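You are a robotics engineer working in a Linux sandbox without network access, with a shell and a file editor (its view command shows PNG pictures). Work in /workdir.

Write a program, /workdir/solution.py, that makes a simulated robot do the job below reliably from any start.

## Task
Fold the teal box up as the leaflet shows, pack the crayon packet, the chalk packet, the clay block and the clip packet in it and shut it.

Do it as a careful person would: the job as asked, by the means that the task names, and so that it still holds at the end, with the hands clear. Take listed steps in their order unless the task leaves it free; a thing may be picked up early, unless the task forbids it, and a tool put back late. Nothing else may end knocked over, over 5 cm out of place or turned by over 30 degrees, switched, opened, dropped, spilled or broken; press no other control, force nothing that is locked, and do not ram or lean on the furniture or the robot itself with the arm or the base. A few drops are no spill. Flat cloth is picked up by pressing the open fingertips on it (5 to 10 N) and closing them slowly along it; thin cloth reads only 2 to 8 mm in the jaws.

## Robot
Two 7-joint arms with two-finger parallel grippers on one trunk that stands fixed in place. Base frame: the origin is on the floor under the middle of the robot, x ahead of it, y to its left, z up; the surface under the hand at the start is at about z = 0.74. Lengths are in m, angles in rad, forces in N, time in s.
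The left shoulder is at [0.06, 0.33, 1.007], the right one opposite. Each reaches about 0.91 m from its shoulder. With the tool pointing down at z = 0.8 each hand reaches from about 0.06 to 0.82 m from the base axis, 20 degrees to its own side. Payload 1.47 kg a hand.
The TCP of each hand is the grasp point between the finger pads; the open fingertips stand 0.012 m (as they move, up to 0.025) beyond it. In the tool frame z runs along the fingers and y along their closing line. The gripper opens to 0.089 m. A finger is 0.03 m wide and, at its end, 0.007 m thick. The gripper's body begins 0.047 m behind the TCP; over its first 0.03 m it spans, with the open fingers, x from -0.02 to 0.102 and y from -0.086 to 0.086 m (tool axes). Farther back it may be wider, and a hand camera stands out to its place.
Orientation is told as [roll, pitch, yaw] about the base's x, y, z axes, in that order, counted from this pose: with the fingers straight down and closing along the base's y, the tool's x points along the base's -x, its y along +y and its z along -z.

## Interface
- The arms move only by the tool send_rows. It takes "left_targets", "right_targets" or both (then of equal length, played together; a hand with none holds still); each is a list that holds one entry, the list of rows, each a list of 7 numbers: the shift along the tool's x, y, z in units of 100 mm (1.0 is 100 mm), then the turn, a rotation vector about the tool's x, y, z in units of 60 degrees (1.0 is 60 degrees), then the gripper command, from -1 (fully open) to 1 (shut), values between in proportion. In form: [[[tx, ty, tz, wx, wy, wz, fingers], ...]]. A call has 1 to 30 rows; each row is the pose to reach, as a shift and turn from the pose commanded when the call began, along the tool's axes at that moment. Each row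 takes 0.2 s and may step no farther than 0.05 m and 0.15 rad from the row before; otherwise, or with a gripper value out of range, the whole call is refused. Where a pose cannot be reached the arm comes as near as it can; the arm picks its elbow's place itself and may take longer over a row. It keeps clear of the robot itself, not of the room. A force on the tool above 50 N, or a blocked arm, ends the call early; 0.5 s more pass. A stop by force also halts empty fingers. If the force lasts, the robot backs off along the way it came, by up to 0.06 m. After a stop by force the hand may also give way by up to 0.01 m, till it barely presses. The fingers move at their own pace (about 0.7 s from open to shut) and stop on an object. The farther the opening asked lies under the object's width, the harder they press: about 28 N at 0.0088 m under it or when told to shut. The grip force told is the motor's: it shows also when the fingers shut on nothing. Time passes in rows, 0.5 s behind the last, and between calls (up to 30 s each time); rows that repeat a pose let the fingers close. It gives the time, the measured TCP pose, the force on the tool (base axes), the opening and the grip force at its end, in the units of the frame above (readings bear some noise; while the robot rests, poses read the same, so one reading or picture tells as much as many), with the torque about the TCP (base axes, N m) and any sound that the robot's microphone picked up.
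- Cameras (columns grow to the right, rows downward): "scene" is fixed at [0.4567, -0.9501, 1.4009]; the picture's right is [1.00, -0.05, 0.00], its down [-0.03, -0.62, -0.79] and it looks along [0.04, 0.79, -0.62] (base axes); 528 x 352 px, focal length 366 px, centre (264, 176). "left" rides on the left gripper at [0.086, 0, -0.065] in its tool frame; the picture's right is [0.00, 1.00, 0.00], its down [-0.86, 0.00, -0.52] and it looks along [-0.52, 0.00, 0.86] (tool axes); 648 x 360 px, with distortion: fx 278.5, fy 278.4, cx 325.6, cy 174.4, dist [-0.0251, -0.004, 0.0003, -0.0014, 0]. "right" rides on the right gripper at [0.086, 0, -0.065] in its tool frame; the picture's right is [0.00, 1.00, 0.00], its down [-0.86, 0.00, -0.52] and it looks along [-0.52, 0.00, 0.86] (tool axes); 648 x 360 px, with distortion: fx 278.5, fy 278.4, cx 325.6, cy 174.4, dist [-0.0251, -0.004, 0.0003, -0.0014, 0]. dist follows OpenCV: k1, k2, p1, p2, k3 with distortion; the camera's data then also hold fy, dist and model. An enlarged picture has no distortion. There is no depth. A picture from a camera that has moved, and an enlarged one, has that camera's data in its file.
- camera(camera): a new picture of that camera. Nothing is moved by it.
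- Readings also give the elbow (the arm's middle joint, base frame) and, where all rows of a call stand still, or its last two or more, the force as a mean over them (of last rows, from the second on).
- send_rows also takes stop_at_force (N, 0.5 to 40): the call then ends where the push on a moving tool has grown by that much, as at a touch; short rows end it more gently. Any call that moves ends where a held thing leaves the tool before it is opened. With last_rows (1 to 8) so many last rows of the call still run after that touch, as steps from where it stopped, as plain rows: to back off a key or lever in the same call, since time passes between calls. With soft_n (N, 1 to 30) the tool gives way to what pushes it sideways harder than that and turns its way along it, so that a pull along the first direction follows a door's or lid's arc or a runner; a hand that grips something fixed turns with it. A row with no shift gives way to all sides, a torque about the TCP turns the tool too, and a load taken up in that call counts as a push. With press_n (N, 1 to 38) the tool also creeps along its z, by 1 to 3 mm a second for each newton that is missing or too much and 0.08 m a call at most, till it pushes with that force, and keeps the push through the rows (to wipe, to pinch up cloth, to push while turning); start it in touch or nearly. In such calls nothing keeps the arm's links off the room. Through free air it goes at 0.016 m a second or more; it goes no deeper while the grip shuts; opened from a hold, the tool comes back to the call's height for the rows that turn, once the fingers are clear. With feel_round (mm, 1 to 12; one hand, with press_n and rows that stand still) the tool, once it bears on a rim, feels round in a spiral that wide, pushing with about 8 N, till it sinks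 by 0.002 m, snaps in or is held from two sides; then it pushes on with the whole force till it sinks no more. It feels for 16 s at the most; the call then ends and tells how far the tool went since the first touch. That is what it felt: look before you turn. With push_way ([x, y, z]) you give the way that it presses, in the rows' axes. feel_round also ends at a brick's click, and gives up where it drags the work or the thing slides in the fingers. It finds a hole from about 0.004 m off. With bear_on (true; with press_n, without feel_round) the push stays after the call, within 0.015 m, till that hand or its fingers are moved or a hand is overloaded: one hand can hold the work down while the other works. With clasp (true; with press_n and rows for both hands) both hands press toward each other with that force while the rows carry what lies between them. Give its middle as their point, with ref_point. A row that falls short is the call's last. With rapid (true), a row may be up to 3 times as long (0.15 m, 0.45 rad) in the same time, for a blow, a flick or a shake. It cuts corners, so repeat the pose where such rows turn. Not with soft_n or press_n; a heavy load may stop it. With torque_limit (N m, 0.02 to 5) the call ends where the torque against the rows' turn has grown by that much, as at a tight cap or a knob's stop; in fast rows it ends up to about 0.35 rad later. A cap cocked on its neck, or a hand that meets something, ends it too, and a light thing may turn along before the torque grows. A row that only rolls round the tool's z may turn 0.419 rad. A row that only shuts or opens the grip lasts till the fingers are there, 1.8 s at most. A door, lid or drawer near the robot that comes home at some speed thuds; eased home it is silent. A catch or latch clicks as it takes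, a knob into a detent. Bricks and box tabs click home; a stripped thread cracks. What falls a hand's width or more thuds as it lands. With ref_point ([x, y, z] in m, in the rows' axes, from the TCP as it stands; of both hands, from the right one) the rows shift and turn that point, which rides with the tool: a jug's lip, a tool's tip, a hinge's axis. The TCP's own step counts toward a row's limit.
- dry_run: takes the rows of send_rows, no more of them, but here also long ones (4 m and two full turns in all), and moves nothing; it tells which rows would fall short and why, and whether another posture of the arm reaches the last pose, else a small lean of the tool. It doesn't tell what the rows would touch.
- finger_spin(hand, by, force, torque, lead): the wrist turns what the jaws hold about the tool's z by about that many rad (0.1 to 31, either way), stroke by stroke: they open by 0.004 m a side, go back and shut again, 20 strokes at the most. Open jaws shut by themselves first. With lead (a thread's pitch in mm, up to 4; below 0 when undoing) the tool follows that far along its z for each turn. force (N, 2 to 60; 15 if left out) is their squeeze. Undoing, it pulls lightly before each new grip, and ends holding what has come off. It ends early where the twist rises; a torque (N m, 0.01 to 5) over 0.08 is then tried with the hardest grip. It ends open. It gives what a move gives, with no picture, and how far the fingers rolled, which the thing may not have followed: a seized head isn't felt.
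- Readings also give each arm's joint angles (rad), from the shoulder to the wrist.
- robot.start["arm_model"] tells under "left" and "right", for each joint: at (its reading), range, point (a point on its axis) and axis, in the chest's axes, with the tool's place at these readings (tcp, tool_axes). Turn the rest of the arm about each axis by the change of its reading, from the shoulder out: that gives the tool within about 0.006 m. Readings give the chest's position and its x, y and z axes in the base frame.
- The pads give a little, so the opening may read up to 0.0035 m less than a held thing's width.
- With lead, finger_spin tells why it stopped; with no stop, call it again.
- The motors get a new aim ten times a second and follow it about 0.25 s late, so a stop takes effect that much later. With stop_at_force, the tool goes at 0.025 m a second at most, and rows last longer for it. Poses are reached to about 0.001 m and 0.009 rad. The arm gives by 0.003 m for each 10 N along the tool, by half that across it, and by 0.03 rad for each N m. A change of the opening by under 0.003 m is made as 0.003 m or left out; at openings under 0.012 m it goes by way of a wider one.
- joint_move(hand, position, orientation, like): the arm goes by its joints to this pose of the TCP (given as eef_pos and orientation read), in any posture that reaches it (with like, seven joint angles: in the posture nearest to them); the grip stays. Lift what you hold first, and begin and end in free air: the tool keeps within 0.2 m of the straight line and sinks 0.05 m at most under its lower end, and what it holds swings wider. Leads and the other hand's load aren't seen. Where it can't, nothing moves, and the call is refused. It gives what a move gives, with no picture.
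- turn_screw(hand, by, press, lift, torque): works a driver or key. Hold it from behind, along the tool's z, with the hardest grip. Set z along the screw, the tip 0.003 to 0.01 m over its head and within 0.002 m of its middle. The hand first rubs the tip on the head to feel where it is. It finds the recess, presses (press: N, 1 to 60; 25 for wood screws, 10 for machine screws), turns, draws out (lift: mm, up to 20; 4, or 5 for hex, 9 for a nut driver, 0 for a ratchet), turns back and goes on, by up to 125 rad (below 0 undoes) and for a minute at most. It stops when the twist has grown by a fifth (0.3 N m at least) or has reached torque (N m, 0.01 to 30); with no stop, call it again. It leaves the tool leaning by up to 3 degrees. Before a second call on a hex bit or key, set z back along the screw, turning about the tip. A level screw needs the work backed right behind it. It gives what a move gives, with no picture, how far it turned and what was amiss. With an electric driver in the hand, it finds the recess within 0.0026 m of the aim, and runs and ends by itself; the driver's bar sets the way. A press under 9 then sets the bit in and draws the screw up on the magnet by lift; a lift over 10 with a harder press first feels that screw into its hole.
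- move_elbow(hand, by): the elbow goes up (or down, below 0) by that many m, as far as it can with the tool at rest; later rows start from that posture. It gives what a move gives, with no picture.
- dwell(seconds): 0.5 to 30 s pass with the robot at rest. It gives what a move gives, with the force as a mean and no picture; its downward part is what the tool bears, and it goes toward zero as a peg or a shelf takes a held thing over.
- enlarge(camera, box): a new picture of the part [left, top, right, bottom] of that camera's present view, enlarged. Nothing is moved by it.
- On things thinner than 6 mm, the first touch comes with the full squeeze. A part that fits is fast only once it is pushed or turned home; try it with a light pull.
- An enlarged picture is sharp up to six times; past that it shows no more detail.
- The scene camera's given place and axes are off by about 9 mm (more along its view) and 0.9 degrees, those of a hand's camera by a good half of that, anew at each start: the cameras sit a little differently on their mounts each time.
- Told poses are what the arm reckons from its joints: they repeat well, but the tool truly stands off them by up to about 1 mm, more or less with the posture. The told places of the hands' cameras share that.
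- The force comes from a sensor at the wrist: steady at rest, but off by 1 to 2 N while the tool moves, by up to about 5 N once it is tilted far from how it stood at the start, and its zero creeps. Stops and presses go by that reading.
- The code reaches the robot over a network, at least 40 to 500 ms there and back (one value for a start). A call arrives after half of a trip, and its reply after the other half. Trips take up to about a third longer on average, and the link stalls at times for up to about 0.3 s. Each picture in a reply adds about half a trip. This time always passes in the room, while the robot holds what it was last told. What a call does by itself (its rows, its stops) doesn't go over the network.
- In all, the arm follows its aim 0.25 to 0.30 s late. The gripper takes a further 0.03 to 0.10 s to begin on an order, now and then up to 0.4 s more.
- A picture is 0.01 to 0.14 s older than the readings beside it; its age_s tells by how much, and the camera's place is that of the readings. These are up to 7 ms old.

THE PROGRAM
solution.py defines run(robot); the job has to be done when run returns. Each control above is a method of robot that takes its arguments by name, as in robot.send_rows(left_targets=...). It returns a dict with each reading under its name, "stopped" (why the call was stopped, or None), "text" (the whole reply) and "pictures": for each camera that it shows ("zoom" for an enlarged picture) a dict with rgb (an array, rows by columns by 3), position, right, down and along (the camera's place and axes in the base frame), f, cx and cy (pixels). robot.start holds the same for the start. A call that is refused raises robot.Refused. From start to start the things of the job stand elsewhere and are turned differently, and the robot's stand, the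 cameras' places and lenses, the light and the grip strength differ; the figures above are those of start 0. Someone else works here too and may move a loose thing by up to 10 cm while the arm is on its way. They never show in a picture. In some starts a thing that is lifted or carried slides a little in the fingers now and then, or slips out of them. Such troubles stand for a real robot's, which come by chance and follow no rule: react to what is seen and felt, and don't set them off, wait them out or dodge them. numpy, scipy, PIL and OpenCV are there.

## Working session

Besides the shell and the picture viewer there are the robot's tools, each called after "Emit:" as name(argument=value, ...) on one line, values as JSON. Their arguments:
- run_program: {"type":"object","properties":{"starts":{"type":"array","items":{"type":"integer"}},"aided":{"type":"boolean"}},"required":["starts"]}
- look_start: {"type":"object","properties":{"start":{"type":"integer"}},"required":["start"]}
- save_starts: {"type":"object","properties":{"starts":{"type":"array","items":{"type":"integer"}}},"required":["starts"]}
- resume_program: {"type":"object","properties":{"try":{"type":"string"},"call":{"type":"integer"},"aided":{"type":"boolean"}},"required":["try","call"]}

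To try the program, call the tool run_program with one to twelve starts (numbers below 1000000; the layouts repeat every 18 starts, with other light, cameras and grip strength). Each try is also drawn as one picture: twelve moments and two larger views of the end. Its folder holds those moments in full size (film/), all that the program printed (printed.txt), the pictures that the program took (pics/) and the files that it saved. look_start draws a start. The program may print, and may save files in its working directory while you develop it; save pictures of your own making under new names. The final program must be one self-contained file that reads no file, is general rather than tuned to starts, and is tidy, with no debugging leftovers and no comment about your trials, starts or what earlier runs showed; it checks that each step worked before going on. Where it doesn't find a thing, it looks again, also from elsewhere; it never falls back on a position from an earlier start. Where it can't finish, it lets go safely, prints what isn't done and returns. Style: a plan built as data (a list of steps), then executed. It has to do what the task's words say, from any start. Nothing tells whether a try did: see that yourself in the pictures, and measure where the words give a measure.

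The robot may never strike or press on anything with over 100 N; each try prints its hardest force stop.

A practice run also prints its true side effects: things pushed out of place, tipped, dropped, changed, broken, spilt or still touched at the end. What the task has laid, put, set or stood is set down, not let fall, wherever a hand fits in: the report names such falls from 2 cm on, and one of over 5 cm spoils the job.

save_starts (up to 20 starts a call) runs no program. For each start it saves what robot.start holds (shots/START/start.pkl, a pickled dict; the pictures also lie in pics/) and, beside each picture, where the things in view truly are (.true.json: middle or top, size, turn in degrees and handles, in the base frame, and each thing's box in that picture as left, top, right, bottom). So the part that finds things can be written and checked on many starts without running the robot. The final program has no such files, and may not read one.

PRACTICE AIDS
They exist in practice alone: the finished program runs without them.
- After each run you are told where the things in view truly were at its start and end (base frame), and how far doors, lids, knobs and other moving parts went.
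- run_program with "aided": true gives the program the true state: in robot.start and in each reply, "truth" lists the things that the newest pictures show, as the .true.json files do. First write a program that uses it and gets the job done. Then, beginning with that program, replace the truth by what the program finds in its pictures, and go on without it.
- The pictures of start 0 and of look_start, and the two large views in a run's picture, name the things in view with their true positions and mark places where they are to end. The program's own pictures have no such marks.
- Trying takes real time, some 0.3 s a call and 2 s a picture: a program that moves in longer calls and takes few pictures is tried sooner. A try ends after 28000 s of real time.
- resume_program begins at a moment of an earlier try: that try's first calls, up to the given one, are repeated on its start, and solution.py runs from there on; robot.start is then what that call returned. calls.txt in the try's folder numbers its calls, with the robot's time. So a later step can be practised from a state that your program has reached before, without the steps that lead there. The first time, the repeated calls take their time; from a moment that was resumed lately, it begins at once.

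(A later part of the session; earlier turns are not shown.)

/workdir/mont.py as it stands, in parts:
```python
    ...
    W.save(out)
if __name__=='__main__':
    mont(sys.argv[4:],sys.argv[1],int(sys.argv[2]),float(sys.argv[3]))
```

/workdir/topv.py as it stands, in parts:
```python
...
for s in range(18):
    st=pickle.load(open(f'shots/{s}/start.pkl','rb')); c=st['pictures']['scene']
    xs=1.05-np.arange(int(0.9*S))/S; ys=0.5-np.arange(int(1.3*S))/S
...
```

View /workdir/v/top0.png

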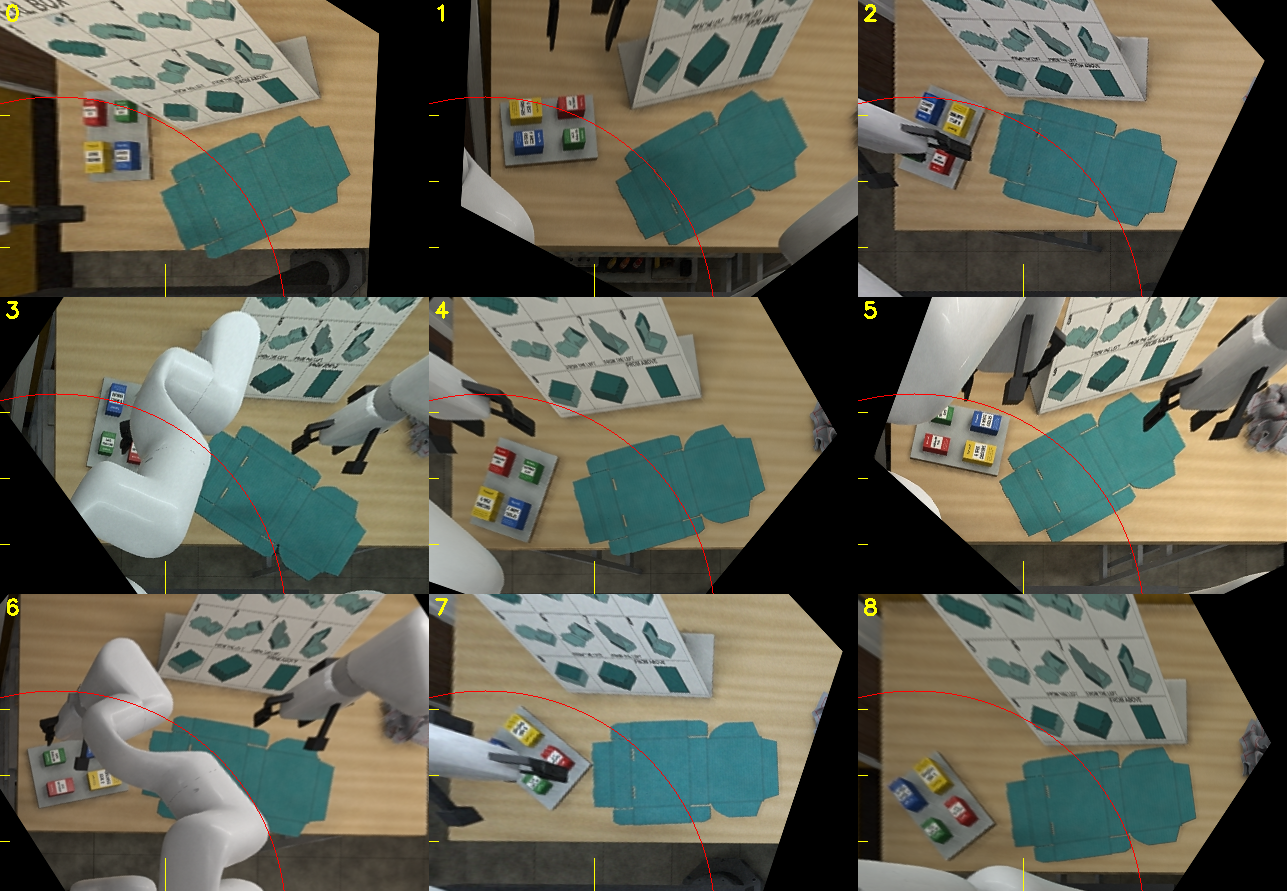

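View /workdir/v/top1.png

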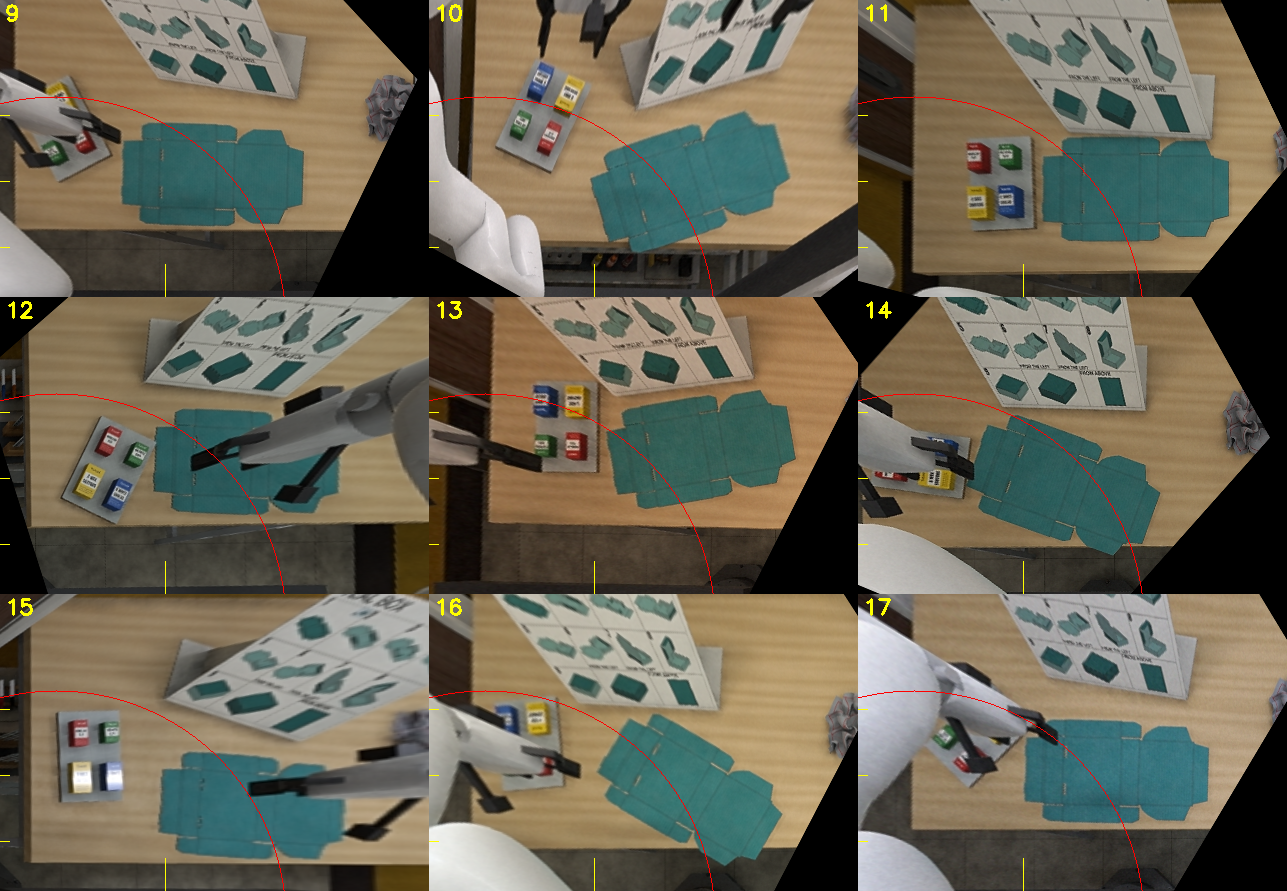

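```bash
cd /workdir; python3 -c "
import pickle
st=pickle.load(open('shots/9/start.pkl','rb'))
import pprint; pprint.pprint(st['arm_model']['left'],width=200)
print(st['text'])
"
```

```text
{'at': [-1.08228, -0.30753, 0.83898, 2.19109, 0.24696, 1.1692, 2.77682],
 'axis': [[0.0, 0.0, -1.0], [-0.8831, 0.4693, 0.0], [0.142, 0.2673, -0.9531], [-0.2573, 0.9397, 0.2252], [-0.8603, -0.3289, 0.3895], [-0.357, 0.9341, 0.0001], [-0.0014, -0.0006, 1.0]],
 'point': [[0.06, 0.33, 0.0], [0.06, 0.33, 0.0], [0.0184, 0.2517, 0.2793], [0.0686, 0.2629, 0.2899], [0.3973, 0.3683, 0.2257], [0.3973, 0.3683, 0.2257], [0.4685, 0.3955, 0.1288]],
 'range': [[-3.05433, 3.05433], [-2.02458, 2.05949], [-3.05433, 3.05433], [-0.05236, 3.15905], [-3.05433, 3.05433], [-1.65806, 3.10669], [-3.05433, 3.05433]],
 'slides': [False, False, False, False, False, False, False],
 'tcp': [0.4687, 0.3956, -0.021],
 'tool_axes': [[-1.0, -0.0004, -0.0014], [-0.0004, 1.0, 0.0006], [0.0014, 0.0006, -1.0]]}
time_s: 0.0
left_eef_pos: [0.4685, 0.3959, 0.986]
left_orientation: [0.0, -0.002, 0.0]
left_contact_force: [0.0, 0.0, 0.0]
left_torque: [0.0, 0.0, 0.0]
left_gripper_width: 0.0889
left_grip_force: 0.0
left_joint angles: [-1.082, -0.307, 0.84, 2.19, 0.246, 1.169, 2.777]
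left_elbow: [0.0681, 0.2631, 1.2971]
right_eef_pos: [0.4988, -0.0987, 1.0029]
right_orientation: [0.004, -0.002, 0.0]
right_contact_force: [0.0, 0.0, 0.0]
right_torque: [0.0, 0.0, 0.0]
right_gripper_width: 0.0889
right_grip_force: 0.1
right_joint angles: [0.112, 0.068, 0.384, 1.862, -0.024, 1.211, -2.637]
right_elbow: [0.1259, -0.303, 1.2961]
chest position: [0.0001, -0.0001, 1.0069]
chest axes: [[1.0, 0.0004, 0.0], [-0.0004, 1.0, 0.0], [0.0, 0.0, 1.0]]
```

```bash
cd /workdir; cat > lib1.py <<'EOF'
import numpy as np
from scipy.spatial.transform import Rotation as Rot
np.set_printoptions(precision=3,suppress=True,linewidth=200)
R0=np.diag([-1.,1,-1])
def ori2R(o): return Rot.from_euler('xyz',o).as_matrix()@R0
def rot(axis,deg):
    a=np.array(axis,float); return Rot.from_rotvec(a/np.linalg.norm(a)*np.radians(deg)).as_matrix()
def T(R,p):
    M=np.eye(4);M[:3,:3]=R;M[:3,3]=p;return M
TABLE=0.740
U,V,Z=np.eye(3)
def tipz(w): return 12+np.sqrt(55**2-(w/2-9)**2)-42.01
def aim(cam,lean=(0,0,0)):
    """fingers down, camera toward cam, body leaning toward lean (deg)"""
    l=np.array([lean[0],lean[1],0.]); cam=np.array(cam,float); cam=cam/np.linalg.norm(cam)
    return Rot.from_rotvec(np.radians(np.cross(Z,l))).as_matrix()@np.column_stack([cam,np.cross(-Z,cam),-Z])
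def split(R):
    up=-R[:,2]; ax=np.cross(Z,up); n=np.linalg.norm(ax)
    lv=ax/n*np.arctan2(n,up[2]) if n>1e-9 else ax
    c=Rot.from_rotvec(-lv).as_matrix()@R[:,0]
    return lv,np.arctan2(c[1],c[0])
def join(lv,az): return Rot.from_rotvec(lv).as_matrix()@aim([np.cos(az),np.sin(az),0])
SH={'left':np.array([0.06,0.33,1.007]),'right':np.array([0.06,-0.33,1.007])}
class Rig:
    def __init__(s,robot):
        s.robot=robot; s.r=robot.start; s.cmd={}; s.w={}; s.tr={}
        for h in('left','right'):
            s.cmd[h]=s.pose(h); w=s.r[h+'_gripper_width']*1000; s.w[h]=89 if w>88 else (0 if w<3 else w)
    def pose(s,h): return T(ori2R(s.r[h+'_orientation']),s.r[h+'_eef_pos'])
    def force(s,h): return np.array(s.r.get(h+'_mean force',s.r[h+'_contact_force']))
    def go(s,h,path,v=0.2,wv=0.7,hold=0,wait=0,**kw):
        rows=[(s.cmd[h],s.w[h])]*wait
        A,wa=s.cmd[h],s.w[h]
        for B,wb in path:
            B=A if B is None else B; wb=wa if wb is None else wb
            rv=Rot.from_matrix(A[:3,:3].T@B[:3,:3]).as_rotvec()
            k=max(1,int(np.ceil(np.linalg.norm(B[:3,3]-A[:3,3])/(v*0.2)-1e-6)),int(np.ceil(np.linalg.norm(rv)/(wv*0.2)-1e-6)))
            for j in range(1,k+1):
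                f=j/k; rows.append((T(A[:3,:3]@Rot.from_rotvec(rv*f).as_matrix(),A[:3,3]*(1-f)+B[:3,3]*f),wa*(1-f)+wb*f))
            A,wa=B,wb
        rows+=[(A,wa)]*hold
        i=0
        while i<len(rows):
            m=min(30,len(rows)-i)
            while max(Rot.from_matrix(s.cmd[h][:3,:3].T@P[:3,:3]).magnitude() for P,_ in rows[i:i+m])>2.9: m-=1
            L=[]
            for P,w in rows[i:i+m]:
                D=np.linalg.inv(s.cmd[h])@P
                L.append([float(x) for x in (*(D[:3,3]*10),*(Rot.from_matrix(D[:3,:3]).as_rotvec()/(np.pi/3)),np.clip(1-2*w/89,-1,1))])
            s.r=s.robot.send_rows(**{h+'_targets':[L]},**kw)
            s.cmd[h],s.w[h]=rows[i+m-1]
            extra=[l for l in s.r['text'].split('\n') if l and not l.startswith(('left_','right_','time_s','chest','left joints','right joints','truth'))]
            if extra: print('   >>',' | '.join(extra)[:400])
            if s.r['stopped'] or 'press_n' in kw or 'soft_n' in kw:
                s.cmd[h]=s.pose(h)
                if s.r['stopped']: return s.r
            e=np.linalg.norm(s.pose(h)[:3,3]-s.cmd[h][:3,3])
            if e>0.016: print('OFF',h,e)
            i+=m
        return s.r
    def truth(s,cam=None):
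        r=s.robot.camera(camera=cam) if cam else s.r; s.tr.update({t['name']:t for t in r['truth']}); now={t['name']:t for t in r['truth']}
        b=s.tr.get('teal box')
        return 't=%.1f '%r['time_s']+str((b['centre'],b['yaw'],b['tilt']))+' '+', '.join('%s %.0f'%(''.join(x[0] for x in n[9:].split()),t['now']) for n,t in now.items() if 'now' in t and abs(t['now'])>0.5)
    def locate(s,cam=None):
        s.truth(cam); b=s.tr['teal box']; s.B=T(rot(Z,b['yaw']+180),[b['centre'][0],b['centre'][1],TABLE])
    def P(s,R,p,at):
        return s.B@T(R,(np.array(p,float)-R@np.array(at,float))/1000)
    def rep(s,tag,h,at=None):
        P=np.linalg.inv(s.B)@s.pose(h); w=s.r[h+'_gripper_width']*1000
        at=[0,0,tipz(w)] if at is None else at
        print(tag,h[0],(P[:3,3]*1000+P[:3,:3]@at).round(1),'w %.1f'%w,'F',(s.B[:3,:3].T@s.force(h)).round(1),s.truth())
    def turn_to(s,h,G):
        """camera azimuth change that keeps the last joint in range"""
        A=s.cmd[h]; az=lambda M:np.arctan2(*(M[:3,3]-SH[h])[1::-1])
        sg=1 if h=='left' else -1
        d=split(G[:3,:3])[1]-split(A[:3,:3])[1]
        j=s.r[h+'_joint angles'][6]
        return min((d+2*np.pi*k for k in(-2,-1,0,1,2)),key=lambda d:abs(j+sg*(d-(az(G)-az(A)))))
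    def travel(s,h,G,w,z=0.86,v=0.22):
        A=s.cmd[h]; (l0,a0),(l1,_)=split(A[:3,:3]),split(G[:3,:3]); d=s.turn_to(h,G)
        p0=A[:3,3].copy();p1=G[:3,3].copy(); p0[2]=max(p0[2],z); p1[2]=max(p1[2],z)
        n=int(max(np.linalg.norm(p1-p0)/(v*0.2),np.hypot(d,np.linalg.norm(l1-l0))/0.135))+1
        path=[(T(A[:3,:3],p0),None)]+[(T(join(l0+(l1-l0)*f,a0+d*f),p0+(p1-p0)*f),w) for f in np.arange(1,n+1)/n]+[(G,w)]
        return s.go(h,path,v=v*1.05,wv=0.74)
    def way(s,h,d): return [float(x) for x in s.cmd[h][:3,:3].T@s.B[:3,:3]@np.array(d,float)]
    def hold(s,h,p,lean,w=30,N=35,k=0.4,cam=None,z=0.86):
        lean=np.array(lean,float); R=aim(-lean if cam is None else cam,lean); a=np.linalg.norm(lean)
        at=[-14.5 if a>3 else 0,0,tipz(w)]
        s.travel(h,s.P(R,[p[0],p[1],9],at),w,z=z)
        s.go(h,[(s.P(R,[p[0],p[1],2],at),w)],v=0.02)
        rad=s.pose(h)[:3,3]-SH[h]; rad[2]=0; d=-Z-k*rad/np.linalg.norm(rad); d/=np.linalg.norm(d)
        s.go(h,[],hold=8,press_n=N,bear_on=True,push_way=[float(x) for x in s.cmd[h][:3,:3].T@d]); s.rep('hold',h,at)
    def rise(s,h,dz=60,w=None):
        G=s.cmd[h].copy(); G[2,3]+=dz/1000; s.go(h,[(G,w)],v=0.15)
def padpt(R,side,w,back=0):
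    """tip edge of the pad of the finger on that side"""
    return [0,np.sign(R[:,1]@side)*(w/2+back),tipz(w)]
def prise(g,h,H,o,L,cam,P=13,top=35,w=44,z=0.86):
    H=np.array(H,float); R=aim(cam,6*o); at=padpt(R,o,w)
    g.travel(h,g.P(R,H+o*(L+5)+Z*8,at),w,z=z)
    g.go(h,[(g.P(R,H+o*(L+5)-Z*0.3,at),w),(g.P(R,H+o*(L-2)-Z*0.3,at),w)],v=0.02); g.rep('at edge',h,at)
    C=g.cmd[h]
    path=[]
    for t in np.radians(np.linspace(0,top,9)[1:]):
        G=C.copy(); G[:3,3]+=g.B[:3,:3]@(o*L*(np.cos(t)-1)+Z*L*np.sin(t))/1000; path.append((G,w))
    g.go(h,path,wait=5,press_n=P,push_way=g.way(h,-o)); g.rep('prised',h,at)
    g.go(h,[(g.P(R,H+o*(L+7)+Z*L*np.sin(np.radians(top))*0.8,at),w),(g.P(R,H+o*(L+7)+Z*2,at),w)],v=0.08); g.rep('let go',h,at)
def overfold(g,h,H,o,L,cam,top=140,w=30,r=None,start=12):
    H=np.array(H,float); r=r or L-11
    path=[]
    for th in np.arange(start,top+0.1,(top-start)/16):
        t=np.radians(th); R=aim(cam,o*np.interp(th,[20,60],[6,20])); at=padpt(R,o,w)
        edge=o*(L*np.cos(t)+1.5*np.sin(t))+Z*(1.5+L*np.sin(t)-1.5*np.cos(t))
        face=o*(r*np.cos(t)+1.5*np.sin(t))+Z*(1.5+r*np.sin(t)-1.5*np.cos(t))
        p=edge+R[:,2]*min(L-r,edge[2]-2) if th<90-np.interp(th,[20,60],[6,20]) else face
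        if not path: path.append((g.P(R,H+p+o*7,at),w))
        path.append((g.P(R,H+p,at),w))
    g.go(h,path,v=0.06,hold=1); g.rep('over',h,at)
    g.go(h,[path[-3],path[-6],(g.P(R,H+o*15+Z*(L+2),at),w),(g.P(R,H+o*20+Z*(L+25),at),w)],v=0.1); g.rep('back',h,at)
EOF
cat > body.py <<'EOF'
def run(robot):
    g=Rig(robot); g.locate('scene')
    g.hold('left',[45,50],25*V); g.locate()
    prise(g,'right',[-101.5,50,0],-U,53,-V)
    g.locate(); overfold(g,'right',[-101.5,0,0],-U,53,-V,top=146)
    g.locate(); g.travel('right',g.P(aim(-V),[0,-150,110],[0,0,0]),44)
    g.rise('left',20); g.hold('left',[-30,50],25*V,z=0.78); g.locate()
    g.travel('right',g.P(aim(-V),[170,-120,110],[0,0,0]),44)
    prise(g,'right',[101.5,50,0],U,53,-V)
    g.locate(); overfold(g,'right',[101.5,0,0],U,53,-V,top=146)
    g.rep('end','left')
EOF
cat lib1.py body.py > solution.py
```

```text
(no output)
```

Emit:
run_program(starts=[9], aided=true)

```text
start 9: the program crashed; ended at 0 s after 1 calls; force stops 0; side effects: none; picture: runs/021_start9/film.png
truly, at the start (base frame, m): teal box middle [0.515, -0.069, 0.741], turned 179.0 degrees; crayon packet middle [0.727, 0.292, 0.757], turned 118.0 degrees; teal box inside top [0.515, -0.071, 0.743], turned 179.0 degrees; chalk packet middle [0.686, 0.371, 0.759], turned 118.0 degrees; clay block middle [0.612, 0.231, 0.758], turned 118.0 degrees; clip packet middle [0.57, 0.311, 0.758], turned 118.0 degrees; teal box back wall middle [0.512, -0.182, 0.741], turned to -0.0 degrees (shut 90.0, open 0.0); teal box right side middle [0.387, -0.066, 0.741], turned to 0.0 degrees (shut 90.0, open 0.0); teal box right back ear middle [0.384, -0.178, 0.741], turned to 0.0 degrees (shut 90.0, open 0.0); teal box front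 wall middle [0.518, 0.044, 0.741], turned to -0.0 degrees (shut 90.0, open 0.0); teal box left side middle [0.643, -0.072, 0.741], turned to 0.0 degrees (shut 90.0, open 0.0); teal box left back ear middle [0.64, -0.185, 0.741], turned to 0.0 degrees (shut 90.0, open 0.0); teal box wall top middle [0.519, 0.074, 0.741], turned to -0.0 degrees (shut 90.0, open 0.0); order board middle [0.649, 0.301, 0.744], turned 118.0 degrees; teal box right front ear middle [0.39, 0.047, 0.741], turned to -0.0 degrees (shut 90.0, open 0.0); teal box lid middle [0.509, -0.29, 0.741], turned to 0.0 degrees (shut 90.0, open 0.0)
truly, at the end (base frame, m): teal box middle [0.515, -0.069, 0.741], turned 179.0 degrees; crayon packet middle [0.727, 0.292, 0.757], turned 118.0 degrees; teal box inside top [0.515, -0.071, 0.743], turned 179.0 degrees; chalk packet middle [0.686, 0.371, 0.759], turned 118.0 degrees; clay block middle [0.612, 0.231, 0.758], turned 118.0 degrees; clip packet middle [0.57, 0.311, 0.758], turned 118.0 degrees; teal box back wall middle [0.512, -0.182, 0.741], turned to -0.0 degrees (shut 90.0, open 0.0); teal box right side middle [0.387, -0.066, 0.741], turned to 0.0 degrees (shut 90.0, open 0.0); teal box right back ear middle [0.384, -0.178, 0.741], turned to 0.0 degrees (shut 90.0, open 0.0); teal box front wall middle [0.518, 0.044, 0.741], turned to -0.0 degrees (shut 90.0, open 0.0); teal box left side middle [0.643, -0.072, 0.741], turned to 0.0 degrees (shut 90.0, open 0.0); teal box left back ear middle [0.64, -0.185, 0.741], turned to 0.0 degrees (shut 90.0, open 0.0); teal box wall top middle [0.519, 0.074, 0.741], turned to -0.0 degrees (shut 90.0, open 0.0); order board middle [0.649, 0.301, 0.744], turned 118.0 degrees; teal box right front ear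 middle [0.39, 0.047, 0.741], turned to -0.0 degrees (shut 90.0, open 0.0); teal box lid middle [0.509, -0.29, 0.741], turned to 0.0 degrees (shut 90.0, open 0.0)
truly, parts that move: teal box back wall turns from 90 (shut) to 0 (open) degrees: -0 at the start, -0 to -0 on the way, -0 at the end; teal box right side turns from 90 (shut) to 0 (open) degrees: 0 at the start, 0 to 0 on the way, 0 at the end; teal box right back ear turns from 90 (shut) to 0 (open) degrees: 0 at the start, 0 to 0 on the way, 0 at the end; teal box front wall turns from 90 (shut) to 0 (open) degrees: -0 at the start, -0 to -0 on the way, -0 at the end; teal box left side turns from 90 (shut) to 0 (open) degrees: 0 at the start, 0 to 0 on the way, 0 at the end; teal box left back ear turns from 90 (shut) to 0 (open) degrees: 0 at the start, 0 to 0 on the way, 0 at the end; teal box wall top turns from 90 (shut) to 0 (open) degrees: -0 at the start, -0 to -0 on the way, -0 at the end; teal box right front ear turns from 90 (shut) to 0 (open) degrees: -0 at the start, -0 to -0 on the way, -0 at the end
Traceback (most recent call last):
  File "solution.py", line 122, in run
    g=Rig(robot); g.locate('scene')
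                  ~~~~~~~~^^^^^^^^^
  File "solution.py", line 66, in locate
    s.truth(cam); b=s.tr['teal box']; s.B=T(rot(Z,b['yaw']+180),[b['centre'][0],b['centre'][1],TABLE])
    ~~~~~~~^^^^^
  File "solution.py", line 64, in truth
    return 't=%.1f '%r['time_s']+str((b['centre'],b['yaw'],b['tilt']))+' '+', '.join('%s %.0f'%(''.join(x[0] for x in n[9:].split()),t['now']) for n,t in now.items() if 'now' in t and abs(t['now'])>0.5)
                     ~^^^^^^^^^^
KeyError: 'time_s'
```

```bash
cd /workdir; cat > mock.py <<'EOF'
"""kinematic stand-in: checks row limits, reach, joint ranges and hand-to-hand clearance"""
import numpy as np,pickle,json,sys,runpy
from scipy.spatial.transform import Rotation as Rot
R0=np.diag([-1.,1,-1])
class Refused(Exception): pass
def rv(a,t):
    K=np.array([[0,-a[2],a[1]],[a[2],0,-a[0]],[-a[1],a[0],0]]); return np.eye(3)+np.sin(t)*K+(1-np.cos(t))*K@K
class Arm:
    def __init__(s,m,c):
        s.at=np.array(m['at']); s.ax=np.array(m['axis']); s.ax/=np.linalg.norm(s.ax,axis=1)[:,None]; s.pt=np.array(m['point'])+c; s.rg=np.array(m['range'])
        s.tcp=np.array(m['tcp'])+c; s.R=np.array(m['tool_axes']).T; s.q=s.at.copy()
    def fk(s,q):
        R=np.eye(3);p=np.zeros(3);A=[];P=[]
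        for i in range(7):
            A.append(R@s.ax[i]);P.append(R@s.pt[i]+p)
            r=rv(s.ax[i],q[i]-s.at[i]); p=p+R@(s.pt[i]-r@s.pt[i]); R=R@r
        M=np.eye(4);M[:3,:3]=R@s.R;M[:3,3]=R@s.tcp+p
        return M,np.array(A),np.array(P)
    def ik(s,G):
        q=s.q.copy()
        for it in range(25):
            M,A,P=s.fk(q); e=np.r_[G[:3,3]-M[:3,3],0.3*Rot.from_matrix(G[:3,:3]@M[:3,:3].T).as_rotvec()]
            if np.abs(e).max()<1e-4 and it>0: break
            J=np.vstack([np.cross(A,M[:3,3]-P).T,0.3*A.T]); Ji=J.T@np.linalg.inv(J@J.T+1e-4*np.eye(6)); dq=Ji@e
            if it==0:
                up=np.r_[np.cross(A[:3],P[3]-P[:3])[:,2],0,0,0,0]; dq+=(np.eye(7)-Ji@J)@up*0.5
            q=np.clip(q+dq*min(1,0.3/np.abs(dq).max()),s.rg[:,0],s.rg[:,1])
        s.q=q; return np.linalg.norm(e[:3]),np.linalg.norm(e[3:])/0.3
def tipz(w): return 12+np.sqrt(55**2-(w/2-9)**2)-42.01
def boxes(w):
    t=tipz(w); h=w/2
    B=[]
    for sg in(-1,1):
        B+=[(-15,15,*sorted((sg*h,sg*(h+6))),t-9,t),(-16,16,*sorted((sg*h,sg*(h+15))),t-48,t-9),(-16,16,*sorted((sg*h,sg*(h+30))),t-58,t-48)]
    B+=[(-20,20,-min(55+h,86),min(55+h,86),-80,t-58),(-40,40,-55,55,-150,-48),(20,104,-22,22,-85,-47),(-62,-20,-20,20,-125,-70),(-48,48,-48,48,-290,-150)]
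    return np.array(B,float)
def cloud(M,w):
    pts=[]
    for b in boxes(w):
        g=[np.linspace(b[2*i],b[2*i+1],int((b[2*i+1]-b[2*i])/14)+2) for i in range(3)]
        pts.append(np.stack(np.meshgrid(*g),-1).reshape(-1,3))
    return np.vstack(pts)/1000@M[:3,:3].T+M[:3,3]
def dist(M,w,pts):
    p=(pts-M[:3,3])@M[:3,:3]*1000; b=boxes(w)
    d=np.maximum(b[None,:,0::2]-p[:,None],p[:,None]-b[None,:,1::2])
    return (np.linalg.norm(np.maximum(d,0),axis=2)+np.minimum(d.max(2),0)).min()
class Robot:
    Refused=Refused
    def __init__(s,n):
        s.start=pickle.load(open(f'/workdir/shots/{n}/start.pkl','rb')); s.n=n
        tr={}
        for c in('scene','left','right'):
            for t in json.load(open(f'/workdir/shots/{n}/pics/000_{c}.true.json'))['things']: tr[t['name']]=t
        s.tr=list(tr.values()); s.start['truth']=s.tr
        s.arm={h:Arm(s.start['arm_model'][h],np.array(s.start['chest position'])) for h in('left','right')}
        s.cmd={}; s.w={h:89. for h in s.arm}; s.t=0; s.calls=0
        for h in s.arm:
            M=np.eye(4);M[:3,:3]=Rot.from_euler('xyz',s.start[h+'_orientation']).as_matrix()@R0;M[:3,3]=s.start[h+'_eef_pos']; s.cmd[h]=M
    def reply(s):
        r={'stopped':None,'text':'','time_s':s.t,'truth':s.tr,'pictures':{}}
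        for h,a in s.arm.items():
            M=s.cmd[h]; r.update({h+'_eef_pos':list(M[:3,3]),h+'_orientation':list(Rot.from_matrix(M[:3,:3]@R0).as_euler('xyz')),h+'_contact_force':[0,0,0],h+'_torque':[0,0,0],h+'_gripper_width':s.w[h]/1000,h+'_grip_force':0,h+'_joint angles':list(a.q)})
        return r
    def camera(s,camera): s.calls+=1; return dict(s.reply(),pictures=s.start['pictures'])
    def dwell(s,seconds): s.t+=seconds; s.calls+=1; return s.reply()
    def send_rows(s,left_targets=None,right_targets=None,**kw):
        json.dumps([left_targets,right_targets,kw])
        rows={h:np.array(t[0]) for h,t in(('left',left_targets),('right',right_targets)) if t}; base=dict(s.cmd); s.calls+=1
        n=len(next(iter(rows.values()))); assert 1<=n<=30; worst={}
        def note(k,v): worst[k]=min(worst.get(k,1e9),v)
        for i in range(n):
            for h,L in rows.items():
                D=np.eye(4);D[:3,:3]=Rot.from_rotvec(L[i,3:6]*np.pi/3).as_matrix();D[:3,3]=L[i,:3]/10; G=base[h]@D; S=np.linalg.inv(s.cmd[h])@G
                r=Rot.from_matrix(S[:3,:3]).as_rotvec()
                if np.linalg.norm(S[:3,3])>0.05 or np.linalg.norm(r)>(0.419 if np.abs(r[:2]).max()<1e-4 else 0.15): raise Refused('step %s'%h)
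                e=s.arm[h].ik(G); s.cmd[h]=G; s.w[h]=(1-L[i,6])*44.5
                if e[0]>0.002 or e[1]>0.02: note(h+' short mm',-e[0]*1000); note(h+' short deg',-np.degrees(e[1]))
                q=s.arm[h].q
                if abs(q[6])>2.85: note(h+' j7',-abs(q[6]))
                if q[3]<3.2 and np.linalg.norm(s.arm[h].fk(q)[2][4]-s.arm[h].pt[0])>0.635: note(h+' stretched',-np.linalg.norm(s.arm[h].fk(q)[2][4]-s.arm[h].pt[0]))
                c=cloud(G,s.w[h]); 
                if c[:,2].min()<0.7365: note(h+' under table',c[:,2].min())
            d=dist(s.cmd['left'],s.w['left'],cloud(s.cmd['right'],s.w['right']))
            if d<20: note('hands',d)
            P={h:s.arm[h].fk(s.arm[h].q)[2] for h in s.arm}
            seg={h:np.vstack([np.linspace(P[h][3],P[h][4],12),np.linspace(P[h][4],P[h][6],4)]) for h in P}
            d=min(np.linalg.norm(seg['left'][:,None]-seg['right'][None],axis=2).min()*1000-100,dist(s.cmd['left'],s.w['left'],seg['right'])-50,dist(s.cmd['right'],s.w['right'],seg['left'])-50)
            if d<25: note('arms',d)
        s.t+=0.2*n+0.6
        if worst: print('   MOCK call',s.calls,'t=%.0f'%s.t,{k:round(float(v),3) for k,v in worst.items()})
        return s.reply()
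if __name__=='__main__':
    for n in sys.argv[1:]:
        r=Robot(int(n)); runpy.run_path('/workdir/solution.py')['run'](r); print('== start',n,'calls',r.calls,'t %.0f'%r.t)
EOF
sed -i "s/'t=%.1f '%r\['time_s'\]/'t=%.1f '%s.r['time_s']/" lib1.py; cat lib1.py body.py > solution.py; python3 mock.py 9 | cut -c1-200
```

```text
hold l [45. 50.  2.] w 30.0 F [0. 0. 0.] t=12.2 ([0.515, -0.069, 0.741], 179.0, 0) 
   MOCK call 6 t=17 {'hands': 7.057, 'arms': 21.59}
at edge r [-152.5   50.    -0.3] w 44.0 F [0. 0. 0.] t=22.8 ([0.515, -0.069, 0.741], 179.0, 0) 
prised r [-142.9   50.    30.1] w 44.0 F [0. 0. 0.] t=26.0 ([0.515, -0.069, 0.741], 179.0, 0) 
let go r [-161.5   50.     2. ] w 44.0 F [0. 0. 0.] t=27.4 ([0.515, -0.069, 0.741], 179.0, 0) 
   MOCK call 11 t=33 {'right j7': -3.002, 'hands': 17.017}
over r [-67.5   0.   26.2] w 30.0 F [0. 0. 0.] t=32.6 ([0.515, -0.069, 0.741], 179.0, 0) 
   MOCK call 12 t=34 {'right j7': -2.917}
back r [-121.5   -0.    78. ] w 30.0 F [0. 0. 0.] t=34.4 ([0.515, -0.069, 0.741], 179.0, 0) 
hold l [-30.  50.   2.] w 30.0 F [0. 0. 0.] t=41.8 ([0.515, -0.069, 0.741], 179.0, 0) 
at edge r [152.5  50.   -0.3] w 44.0 F [0. 0. 0.] t=47.2 ([0.515, -0.069, 0.741], 179.0, 0) 
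   MOCK call 21 t=50 {'hands': 10.52}
prised r [142.9  50.   30.1] w 44.0 F [0. 0. 0.] t=50.4 ([0.515, -0.069, 0.741], 179.0, 0) 
   MOCK call 22 t=52 {'hands': 19.813}
let go r [161.5  50.    2. ] w 44.0 F [0. 0. 0.] t=51.8 ([0.515, -0.069, 0.741], 179.0, 0) 
   MOCK call 23 t=57 {'right stretched': -0.636, 'hands': 4.099}
over r [67.5  0.  26.2] w 30.0 F [0. 0. 0.] t=57.0 ([0.515, -0.069, 0.741], 179.0, 0) 
   MOCK call 24 t=59 {'hands': 12.613, 'right stretched': -0.639}
back r [121.5   0.   78. ] w 30.0 F [0. 0. 0.] t=58.8 ([0.515, -0.069, 0.741], 179.0, 0) 
end l [-30.   36.9   8.1] w 30.0 F [0. 0. 0.] t=58.8 ([0.515, -0.069, 0.741], 179.0, 0) 
== start 9 calls 24 t 59
```

```bash
cd /workdir; sed -i "s/\[6,20\]/[6,12]/g" lib1.py; sed -i "s/\[-30,50\]/[-50,50]/; s/\[45,50\]/[55,50]/; s/101.5,0,0\]/101.5,-20,0]/g" body.py; cat lib1.py body.py > solution.py; python3 mock.py 9 | grep MOCK
```

```text
   MOCK call 6 t=17 {'hands': 14.385}
```

Emit:
run_program(starts=[9], aided=true)

```text
start 9: the program ran to its end; ended at 63 s after 24 calls; force stops 0; side effects: art box is still touched; picture: runs/022_start9/film.png
truly, at the start (base frame, m): teal box middle [0.515, -0.069, 0.741], turned 179.0 degrees; crayon packet middle [0.727, 0.292, 0.757], turned 118.0 degrees; teal box inside top [0.515, -0.071, 0.743], turned 179.0 degrees; chalk packet middle [0.686, 0.371, 0.759], turned 118.0 degrees; clay block middle [0.612, 0.231, 0.758], turned 118.0 degrees; clip packet middle [0.57, 0.311, 0.758], turned 118.0 degrees; teal box back wall middle [0.512, -0.182, 0.741], turned to -0.0 degrees (shut 90.0, open 0.0); teal box right side middle [0.387, -0.066, 0.741], turned to 0.0 degrees (shut 90.0, open 0.0); teal box right back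 ear middle [0.384, -0.178, 0.741], turned to 0.0 degrees (shut 90.0, open 0.0); teal box front wall middle [0.518, 0.044, 0.741], turned to -0.0 degrees (shut 90.0, open 0.0); teal box left side middle [0.643, -0.072, 0.741], turned to 0.0 degrees (shut 90.0, open 0.0); teal box left back ear middle [0.64, -0.185, 0.741], turned to 0.0 degrees (shut 90.0, open 0.0); teal box wall top middle [0.519, 0.074, 0.741], turned to -0.0 degrees (shut 90.0, open 0.0); order board middle [0.649, 0.301, 0.744], turned 118.0 degrees; teal box right front ear middle [0.39, 0.047, 0.741], turned to -0.0 degrees (shut 90.0, open 0.0); teal box lid middle [0.509, -0.29, 0.741], turned to 0.0 degrees (shut 90.0, open 0.0)
truly, at the end (base frame, m): teal box middle [0.469, -0.077, 0.741], turned -176.0 degrees; crayon packet middle [0.727, 0.292, 0.757], turned 118.0 degrees; teal box inside top [0.469, -0.078, 0.743], turned -176.0 degrees; chalk packet middle [0.686, 0.371, 0.759], turned 118.0 degrees; clay block middle [0.612, 0.231, 0.758], turned 118.0 degrees; clip packet middle [0.57, 0.311, 0.758], turned 118.0 degrees; teal box front wall middle [0.461, 0.036, 0.742], turned to 0.2 degrees (shut 90.0, open 0.0); teal box left side middle [0.579, -0.069, 0.767], turned to 69.9 degrees (shut 90.0, open 0.0); teal box wall top middle [0.459, 0.066, 0.742], turned to 0.0 degrees (shut 90.0, open 0.0); teal box left front ear middle [0.572, 0.044, 0.766], turned to -0.9 degrees (shut 90.0, open 0.0); teal box left back ear middle [0.588, -0.181, 0.766], turned to -0.9 degrees (shut 90.0, open 0.0); teal box inner wall middle [0.457, 0.096, 0.742], turned to 0.0 degrees (shut 90.0, open 0.0); teal box right side middle [0.359, -0.084, 0.766], turned to 69.5 degrees (shut 90.0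, open 0.0); teal box right front ear middle [0.35, 0.028, 0.766], turned to -0.4 degrees (shut 90.0, open 0.0); teal box back wall middle [0.477, -0.19, 0.741], turned to 0.1 degrees (shut 90.0, open 0.0); teal box right back ear middle [0.366, -0.197, 0.766], turned to -0.5 degrees (shut 90.0, open 0.0)
truly, parts that move: teal box back wall turns from 90 (shut) to 0 (open) degrees: -0 at the start, -0 to 0.1 on the way, 0.1 at the end; teal box right side turns from 90 (shut) to 0 (open) degrees: 0 at the start, 0 to 140.6 on the way, 69.5 at the end; teal box right back ear turns from 90 (shut) to 0 (open) degrees: 0 at the start, -10.9 to 0 on the way, -0.5 at the end; teal box front wall turns from 90 (shut) to 0 (open) degrees: -0 at the start, -0 to 0.3 on the way, 0.2 at the end; teal box left side turns from 90 (shut) to 0 (open) degrees: 0 at the start, 0 to 136.6 on the way, 69.9 at the end; teal box left back ear turns from 90 (shut) to 0 (open) degrees: 0 at the start, -3.6 to 0.4 on the way, -0.9 at the end; teal box wall top turns from 90 (shut) to 0 (open) degrees: -0 at the start, -0 to -0 on the way, 0 at the end; teal box right front ear turns from 90 (shut) to 0 (open) degrees: -0 at the start, -11 to -0 on the way, -0.4 at the end
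hold l [54.1 49.6  2.7] w 31.8 F [-2.   2.7 28.5] t=12.6 ([0.515, -0.069, 0.741], 178.0, 0) 
at edge r [-153.1   50.8    0.9] w 44.8 F [-2.1  0.1  4.1] t=24.0 ([0.515, -0.069, 0.741], 178.0, 0) 
prised r [-144.    50.2   27.9] w 46.5 F [-11.4   1.1   1.7] t=27.2 ([0.515, -0.069, 0.741], 179.0, 0) rs 30
let go r [-153.5   50.     4.1] w 44.1 F [ 0.3  0.1 -0.3] t=28.7 ([0.515, -0.069, 0.741], 179.0, 0) rs 9
over r [-63.9 -21.2  30.8] w 31.1 F [-7.4 -2.1  7. ] t=34.3 ([0.516, -0.07, 0.741], 179.0, 0) rs 141, rbe -11, rfe -11
back r [-115.8  -21.4   80.3] w 30.4 F [0.1 0.4 0.4] t=36.1 ([0.516, -0.07, 0.741], 179.0, 0) rs 71, rbe -1
OFF left 0.020084820138602244
   >> stopped in row 5 (left hand): the held thing left the tool; the commanded pose is now the measured one
OFF left 0.023538608990721847
hold l [-27.9  50.6   2.3] w 31.5 F [-2.  5. 31.] t=43.6 ([0.469, -0.076, 0.741], -176.0, 0) rs 70
at edge r [160.9  46.    7. ] w 44.4 F [0.2 0.3 0.1] t=49.8 ([0.469, -0.076, 0.741], -176.0, 0) rs 70
prised r [124.7  43.   36.4] w 43.7 F [ 4.4 -4.9  0.5] t=53.0 ([0.469, -0.076, 0.741], -176.0, 0) rs 70
let go r [159.4  54.1   1.2] w 44.4 F [ 0.3 -0.   0.3] t=55.4 ([0.469, -0.076, 0.741], -176.0, 0) rs 70
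over r [ 71.1 -16.7  31.9] w 31.1 F [6.5 0.2 5.2] t=60.8 ([0.469, -0.077, 0.741], -176.0, 0) ls 137, lfe -4, lbe -4, rs 70
back r [118.8 -16.   77.1] w 30.4 F [ 0.5 -0.  -0.2] t=62.6 ([0.469, -0.077, 0.741], -176.0, 0) ls 70, lfe -1, lbe -1, rs 70
end l [21.7 41.3  8.3] w 32.5 F [-2.6  2.  38.2] t=62.6 ([0.469, -0.077, 0.741], -176.0, 0) ls 70, lfe -1, lbe -1, rs 70
```

```bash
cd /workdir; python3 - <<'EOF'
s=open('lib1.py').read()
s=s.replace("at=[-14.5 if a>3 else 0,0,tipz(w)]","at=[14.5*np.sign(R[2,0]*-1) if abs(R[2,0])>0.05 else 0,0,tipz(w)]")
s=s.replace("""        s.go(h,[],hold=8,press_n=N""","""        s.push[h]=d
        s.go(h,[],hold=8,press_n=N""")
s=s.replace("s.tr={}\n","s.tr={}; s.push={}\n",1)
s=s.replace("""    def rise(s,h""","""    def shift(s,h,d,w=None,sync=False,**kw):
        G=s.cmd[h].copy(); G[:3,3]+=np.array(d)/1000; s.go(h,[(G,w)],**kw)
        if sync: s.cmd[h]=s.pose(h)
    def unhold(s,h):
        p=s.pose(h)[:3,3]-SH[h]; p[2]=0
        s.shift(h,(Z+0.4*p/np.linalg.norm(p))*30,sync=True,v=0.05,hold=1); s.rep('unhold',h)
    def rise(s,h""")
s=s.replace("""    g.go(h,[(g.P(R,H+o*(L+7)+Z*L*np.sin(np.radians(top))*0.8,at),w),(g.P(R,H+o*(L+7)+Z*2,at),w)],v=0.08); g.rep('let go',h,at)""",
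"""    t=np.radians(top); g.shift(h,g.B[:3,:3]@(o*(L*(1-np.cos(t))+15)-Z*L*np.sin(t)*0.3),sync=True,v=0.08,hold=1); g.rep('let go',h,at)""")
s+='''
def ear(g,h,o,e,cam,zt=21,z=0.86):
    H=o*101.5+e*83.2; R=aim(cam)
    def pt(x,y,w,zz=zt): return (g.P(R,H-o*x+e*y+Z*zz,padpt(R,-o,w)),w)
    g.travel(h,pt(-39,42,0,60)[0],0,z=z)
    g.go(h,[pt(-39,42,0),pt(-10,42,0),pt(10,38,20),pt(25,27,52),pt(32,5,58)],v=0.07); g.rep('ear 105',h)
    g.go(h,[pt(28,-22,54),pt(20,-28,42),pt(10,-30,22),pt(2,-30,4)],v=0.05,hold=2); g.rep('pinched',h)
    g.go(h,[pt(8,-30,20),pt(20,-25,44),pt(28,-10,54),pt(28,0,54,78)],v=0.1); g.rep('ear done',h)
def roll(g,h,cam):
    R=aim(cam)
    def pt(v,z,w): return (g.P(R,[0,v,z],padpt(R,-V,w)),w)
    path=[pt(215,45,0),pt(215,8,0)]
    for t in np.radians(np.arange(15,91,12.5)): path.append(pt(86.5+110*np.cos(t)+15,max(8,110*np.sin(t)-25),0))
    g.go(h,path,v=0.08); g.rep('front up',h)
    for v,z,w in((77.5,80,20),(55,75,38),(48,57,44),(50,37,40),(54,18,35),(66,15,23),(76,15,12),(80,15,6)):
        g.go(h,[pt(v,z,w)],v=0.05,hold=1); g.rep('roll',h)
    g.go(h,[pt(68,15,30),pt(68,80,30)],v=0.08,hold=1); g.rep('rolled',h)
'''
open('lib1.py','w').write(s)
EOF
cat > body.py <<'EOF'
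def run(robot):
    g=Rig(robot); g.locate('scene')
    g.hold('left',[55,50],25*V); g.locate()
    prise(g,'right',[-101.5,50,0],-U,53,-V)
    g.locate(); overfold(g,'right',[-101.5,-20,0],-U,53,-V,top=144)
    g.locate(); g.travel('right',g.P(aim(-V),[0,-150,110],[0,0,0]),44)
    g.unhold('left'); g.hold('left',[-45,50],25*V,z=0.76); g.locate()
    g.travel('right',g.P(aim(-V),[170,-120,110],[0,0,0]),44)
    prise(g,'right',[101.5,50,0],U,53,-V)
    g.locate(); overfold(g,'right',[101.5,-20,0],U,53,-V,top=144)
    g.locate(); ear(g,'right',U,-V,-V)
    g.locate(); g.travel('right',g.P(aim(-V),[60,-130,110],[0,0,0]),0)
    ear(g,'right',-U,-V,-V)
    g.unhold('left'); g.travel('left',g.P(aim(-V),[-140,160,110],[0,0,0]),0)
    g.locate(); g.hold('right',[0,-55],-18*V,w=70,cam=-V); g.locate()
    ear(g,'left',-U,V,-V)
    g.locate(); ear(g,'left',U,V,-V)
    g.locate(); prise(g,'left',[0,86.5,0],V,110,U,P=9,top=48)
    g.locate(); roll(g,'left',U)
    print(g.truth('scene'))
EOF
cat lib1.py body.py > solution.py; python3 mock.py 9 | grep -E "MOCK|==|Error|line"
```

```text
   MOCK call 6 t=17 {'hands': 14.385}
   MOCK call 31 t=74 {'hands': 11.873}
   MOCK call 32 t=76 {'hands': -8.078, 'arms': 19.982}
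   MOCK call 33 t=78 {'hands': -8.103, 'arms': 21.259}
   MOCK call 34 t=80 {'hands': 8.506}
   MOCK call 35 t=82 {'hands': 7.577}
   MOCK call 41 t=93 {'hands': -0.931}
   MOCK call 42 t=95 {'hands': -0.492}
   MOCK call 45 t=102 {'hands': -0.931}
   MOCK call 46 t=103 {'hands': -0.492}
   MOCK call 53 t=120 {'hands': 17.157}
   MOCK call 54 t=121 {'hands': 5.834}
   MOCK call 55 t=122 {'hands': 3.579}
   MOCK call 56 t=124 {'hands': 6.579}
== start 9 calls 61 t 129
```

```bash
cd /workdir; cat > body.py <<'EOF'
def run(robot):
    g=Rig(robot); g.locate('scene')
    g.hold('left',[55,50],25*V); g.locate()
    prise(g,'right',[-101.5,50,0],-U,53,-V)
    g.locate(); overfold(g,'right',[-101.5,-20,0],-U,53,-V,top=144)
    g.locate(); g.travel('right',g.P(aim(-V),[0,-150,110],[0,0,0]),44)
    g.unhold('left'); g.hold('left',[-45,50],25*V,z=0.76); g.locate()
    g.travel('right',g.P(aim(-V),[170,-120,110],[0,0,0]),44)
    prise(g,'right',[101.5,50,0],U,53,-V)
    g.locate(); overfold(g,'right',[101.5,-20,0],U,53,-V,top=144)
    g.travel('right',g.P(aim(-V),[130,-120,110],[0,0,0]),0)
    g.unhold('left'); g.hold('left',[0,70],25*V,w=60,z=0.76)
    g.locate(); ear(g,'right',U,-V,-V)
    g.locate(); ear(g,'right',-U,-V,-V)
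    g.unhold('left'); g.travel('left',g.P(aim(-V),[-140,160,110],[0,0,0]),0)
    g.locate(); g.hold('right',[0,-120],-18*V,w=60,cam=-V); g.locate()
    ear(g,'left',-U,V,-V)
    g.locate(); ear(g,'left',U,V,-V)
    g.travel('left',g.P(aim(U),[0,200,110],[0,0,0]),44)
    g.unhold('right'); g.locate(); g.hold('right',[0,-55],-25*V,w=30,cam=-V,z=0.76)
    g.locate(); prise(g,'left',[0,86.5,0],V,110,U,P=9,top=48)
    g.locate(); roll(g,'left',U)
    print(g.truth('scene'))
EOF
cat lib1.py body.py > solution.py; python3 mock.py 9 | grep -E "MOCK|==|Error|line"
```

```text
   MOCK call 6 t=17 {'hands': 14.385}
   MOCK call 63 t=135 {'hands': 18.673}
   MOCK call 64 t=136 {'hands': 19.673}
== start 9 calls 70 t 142
```

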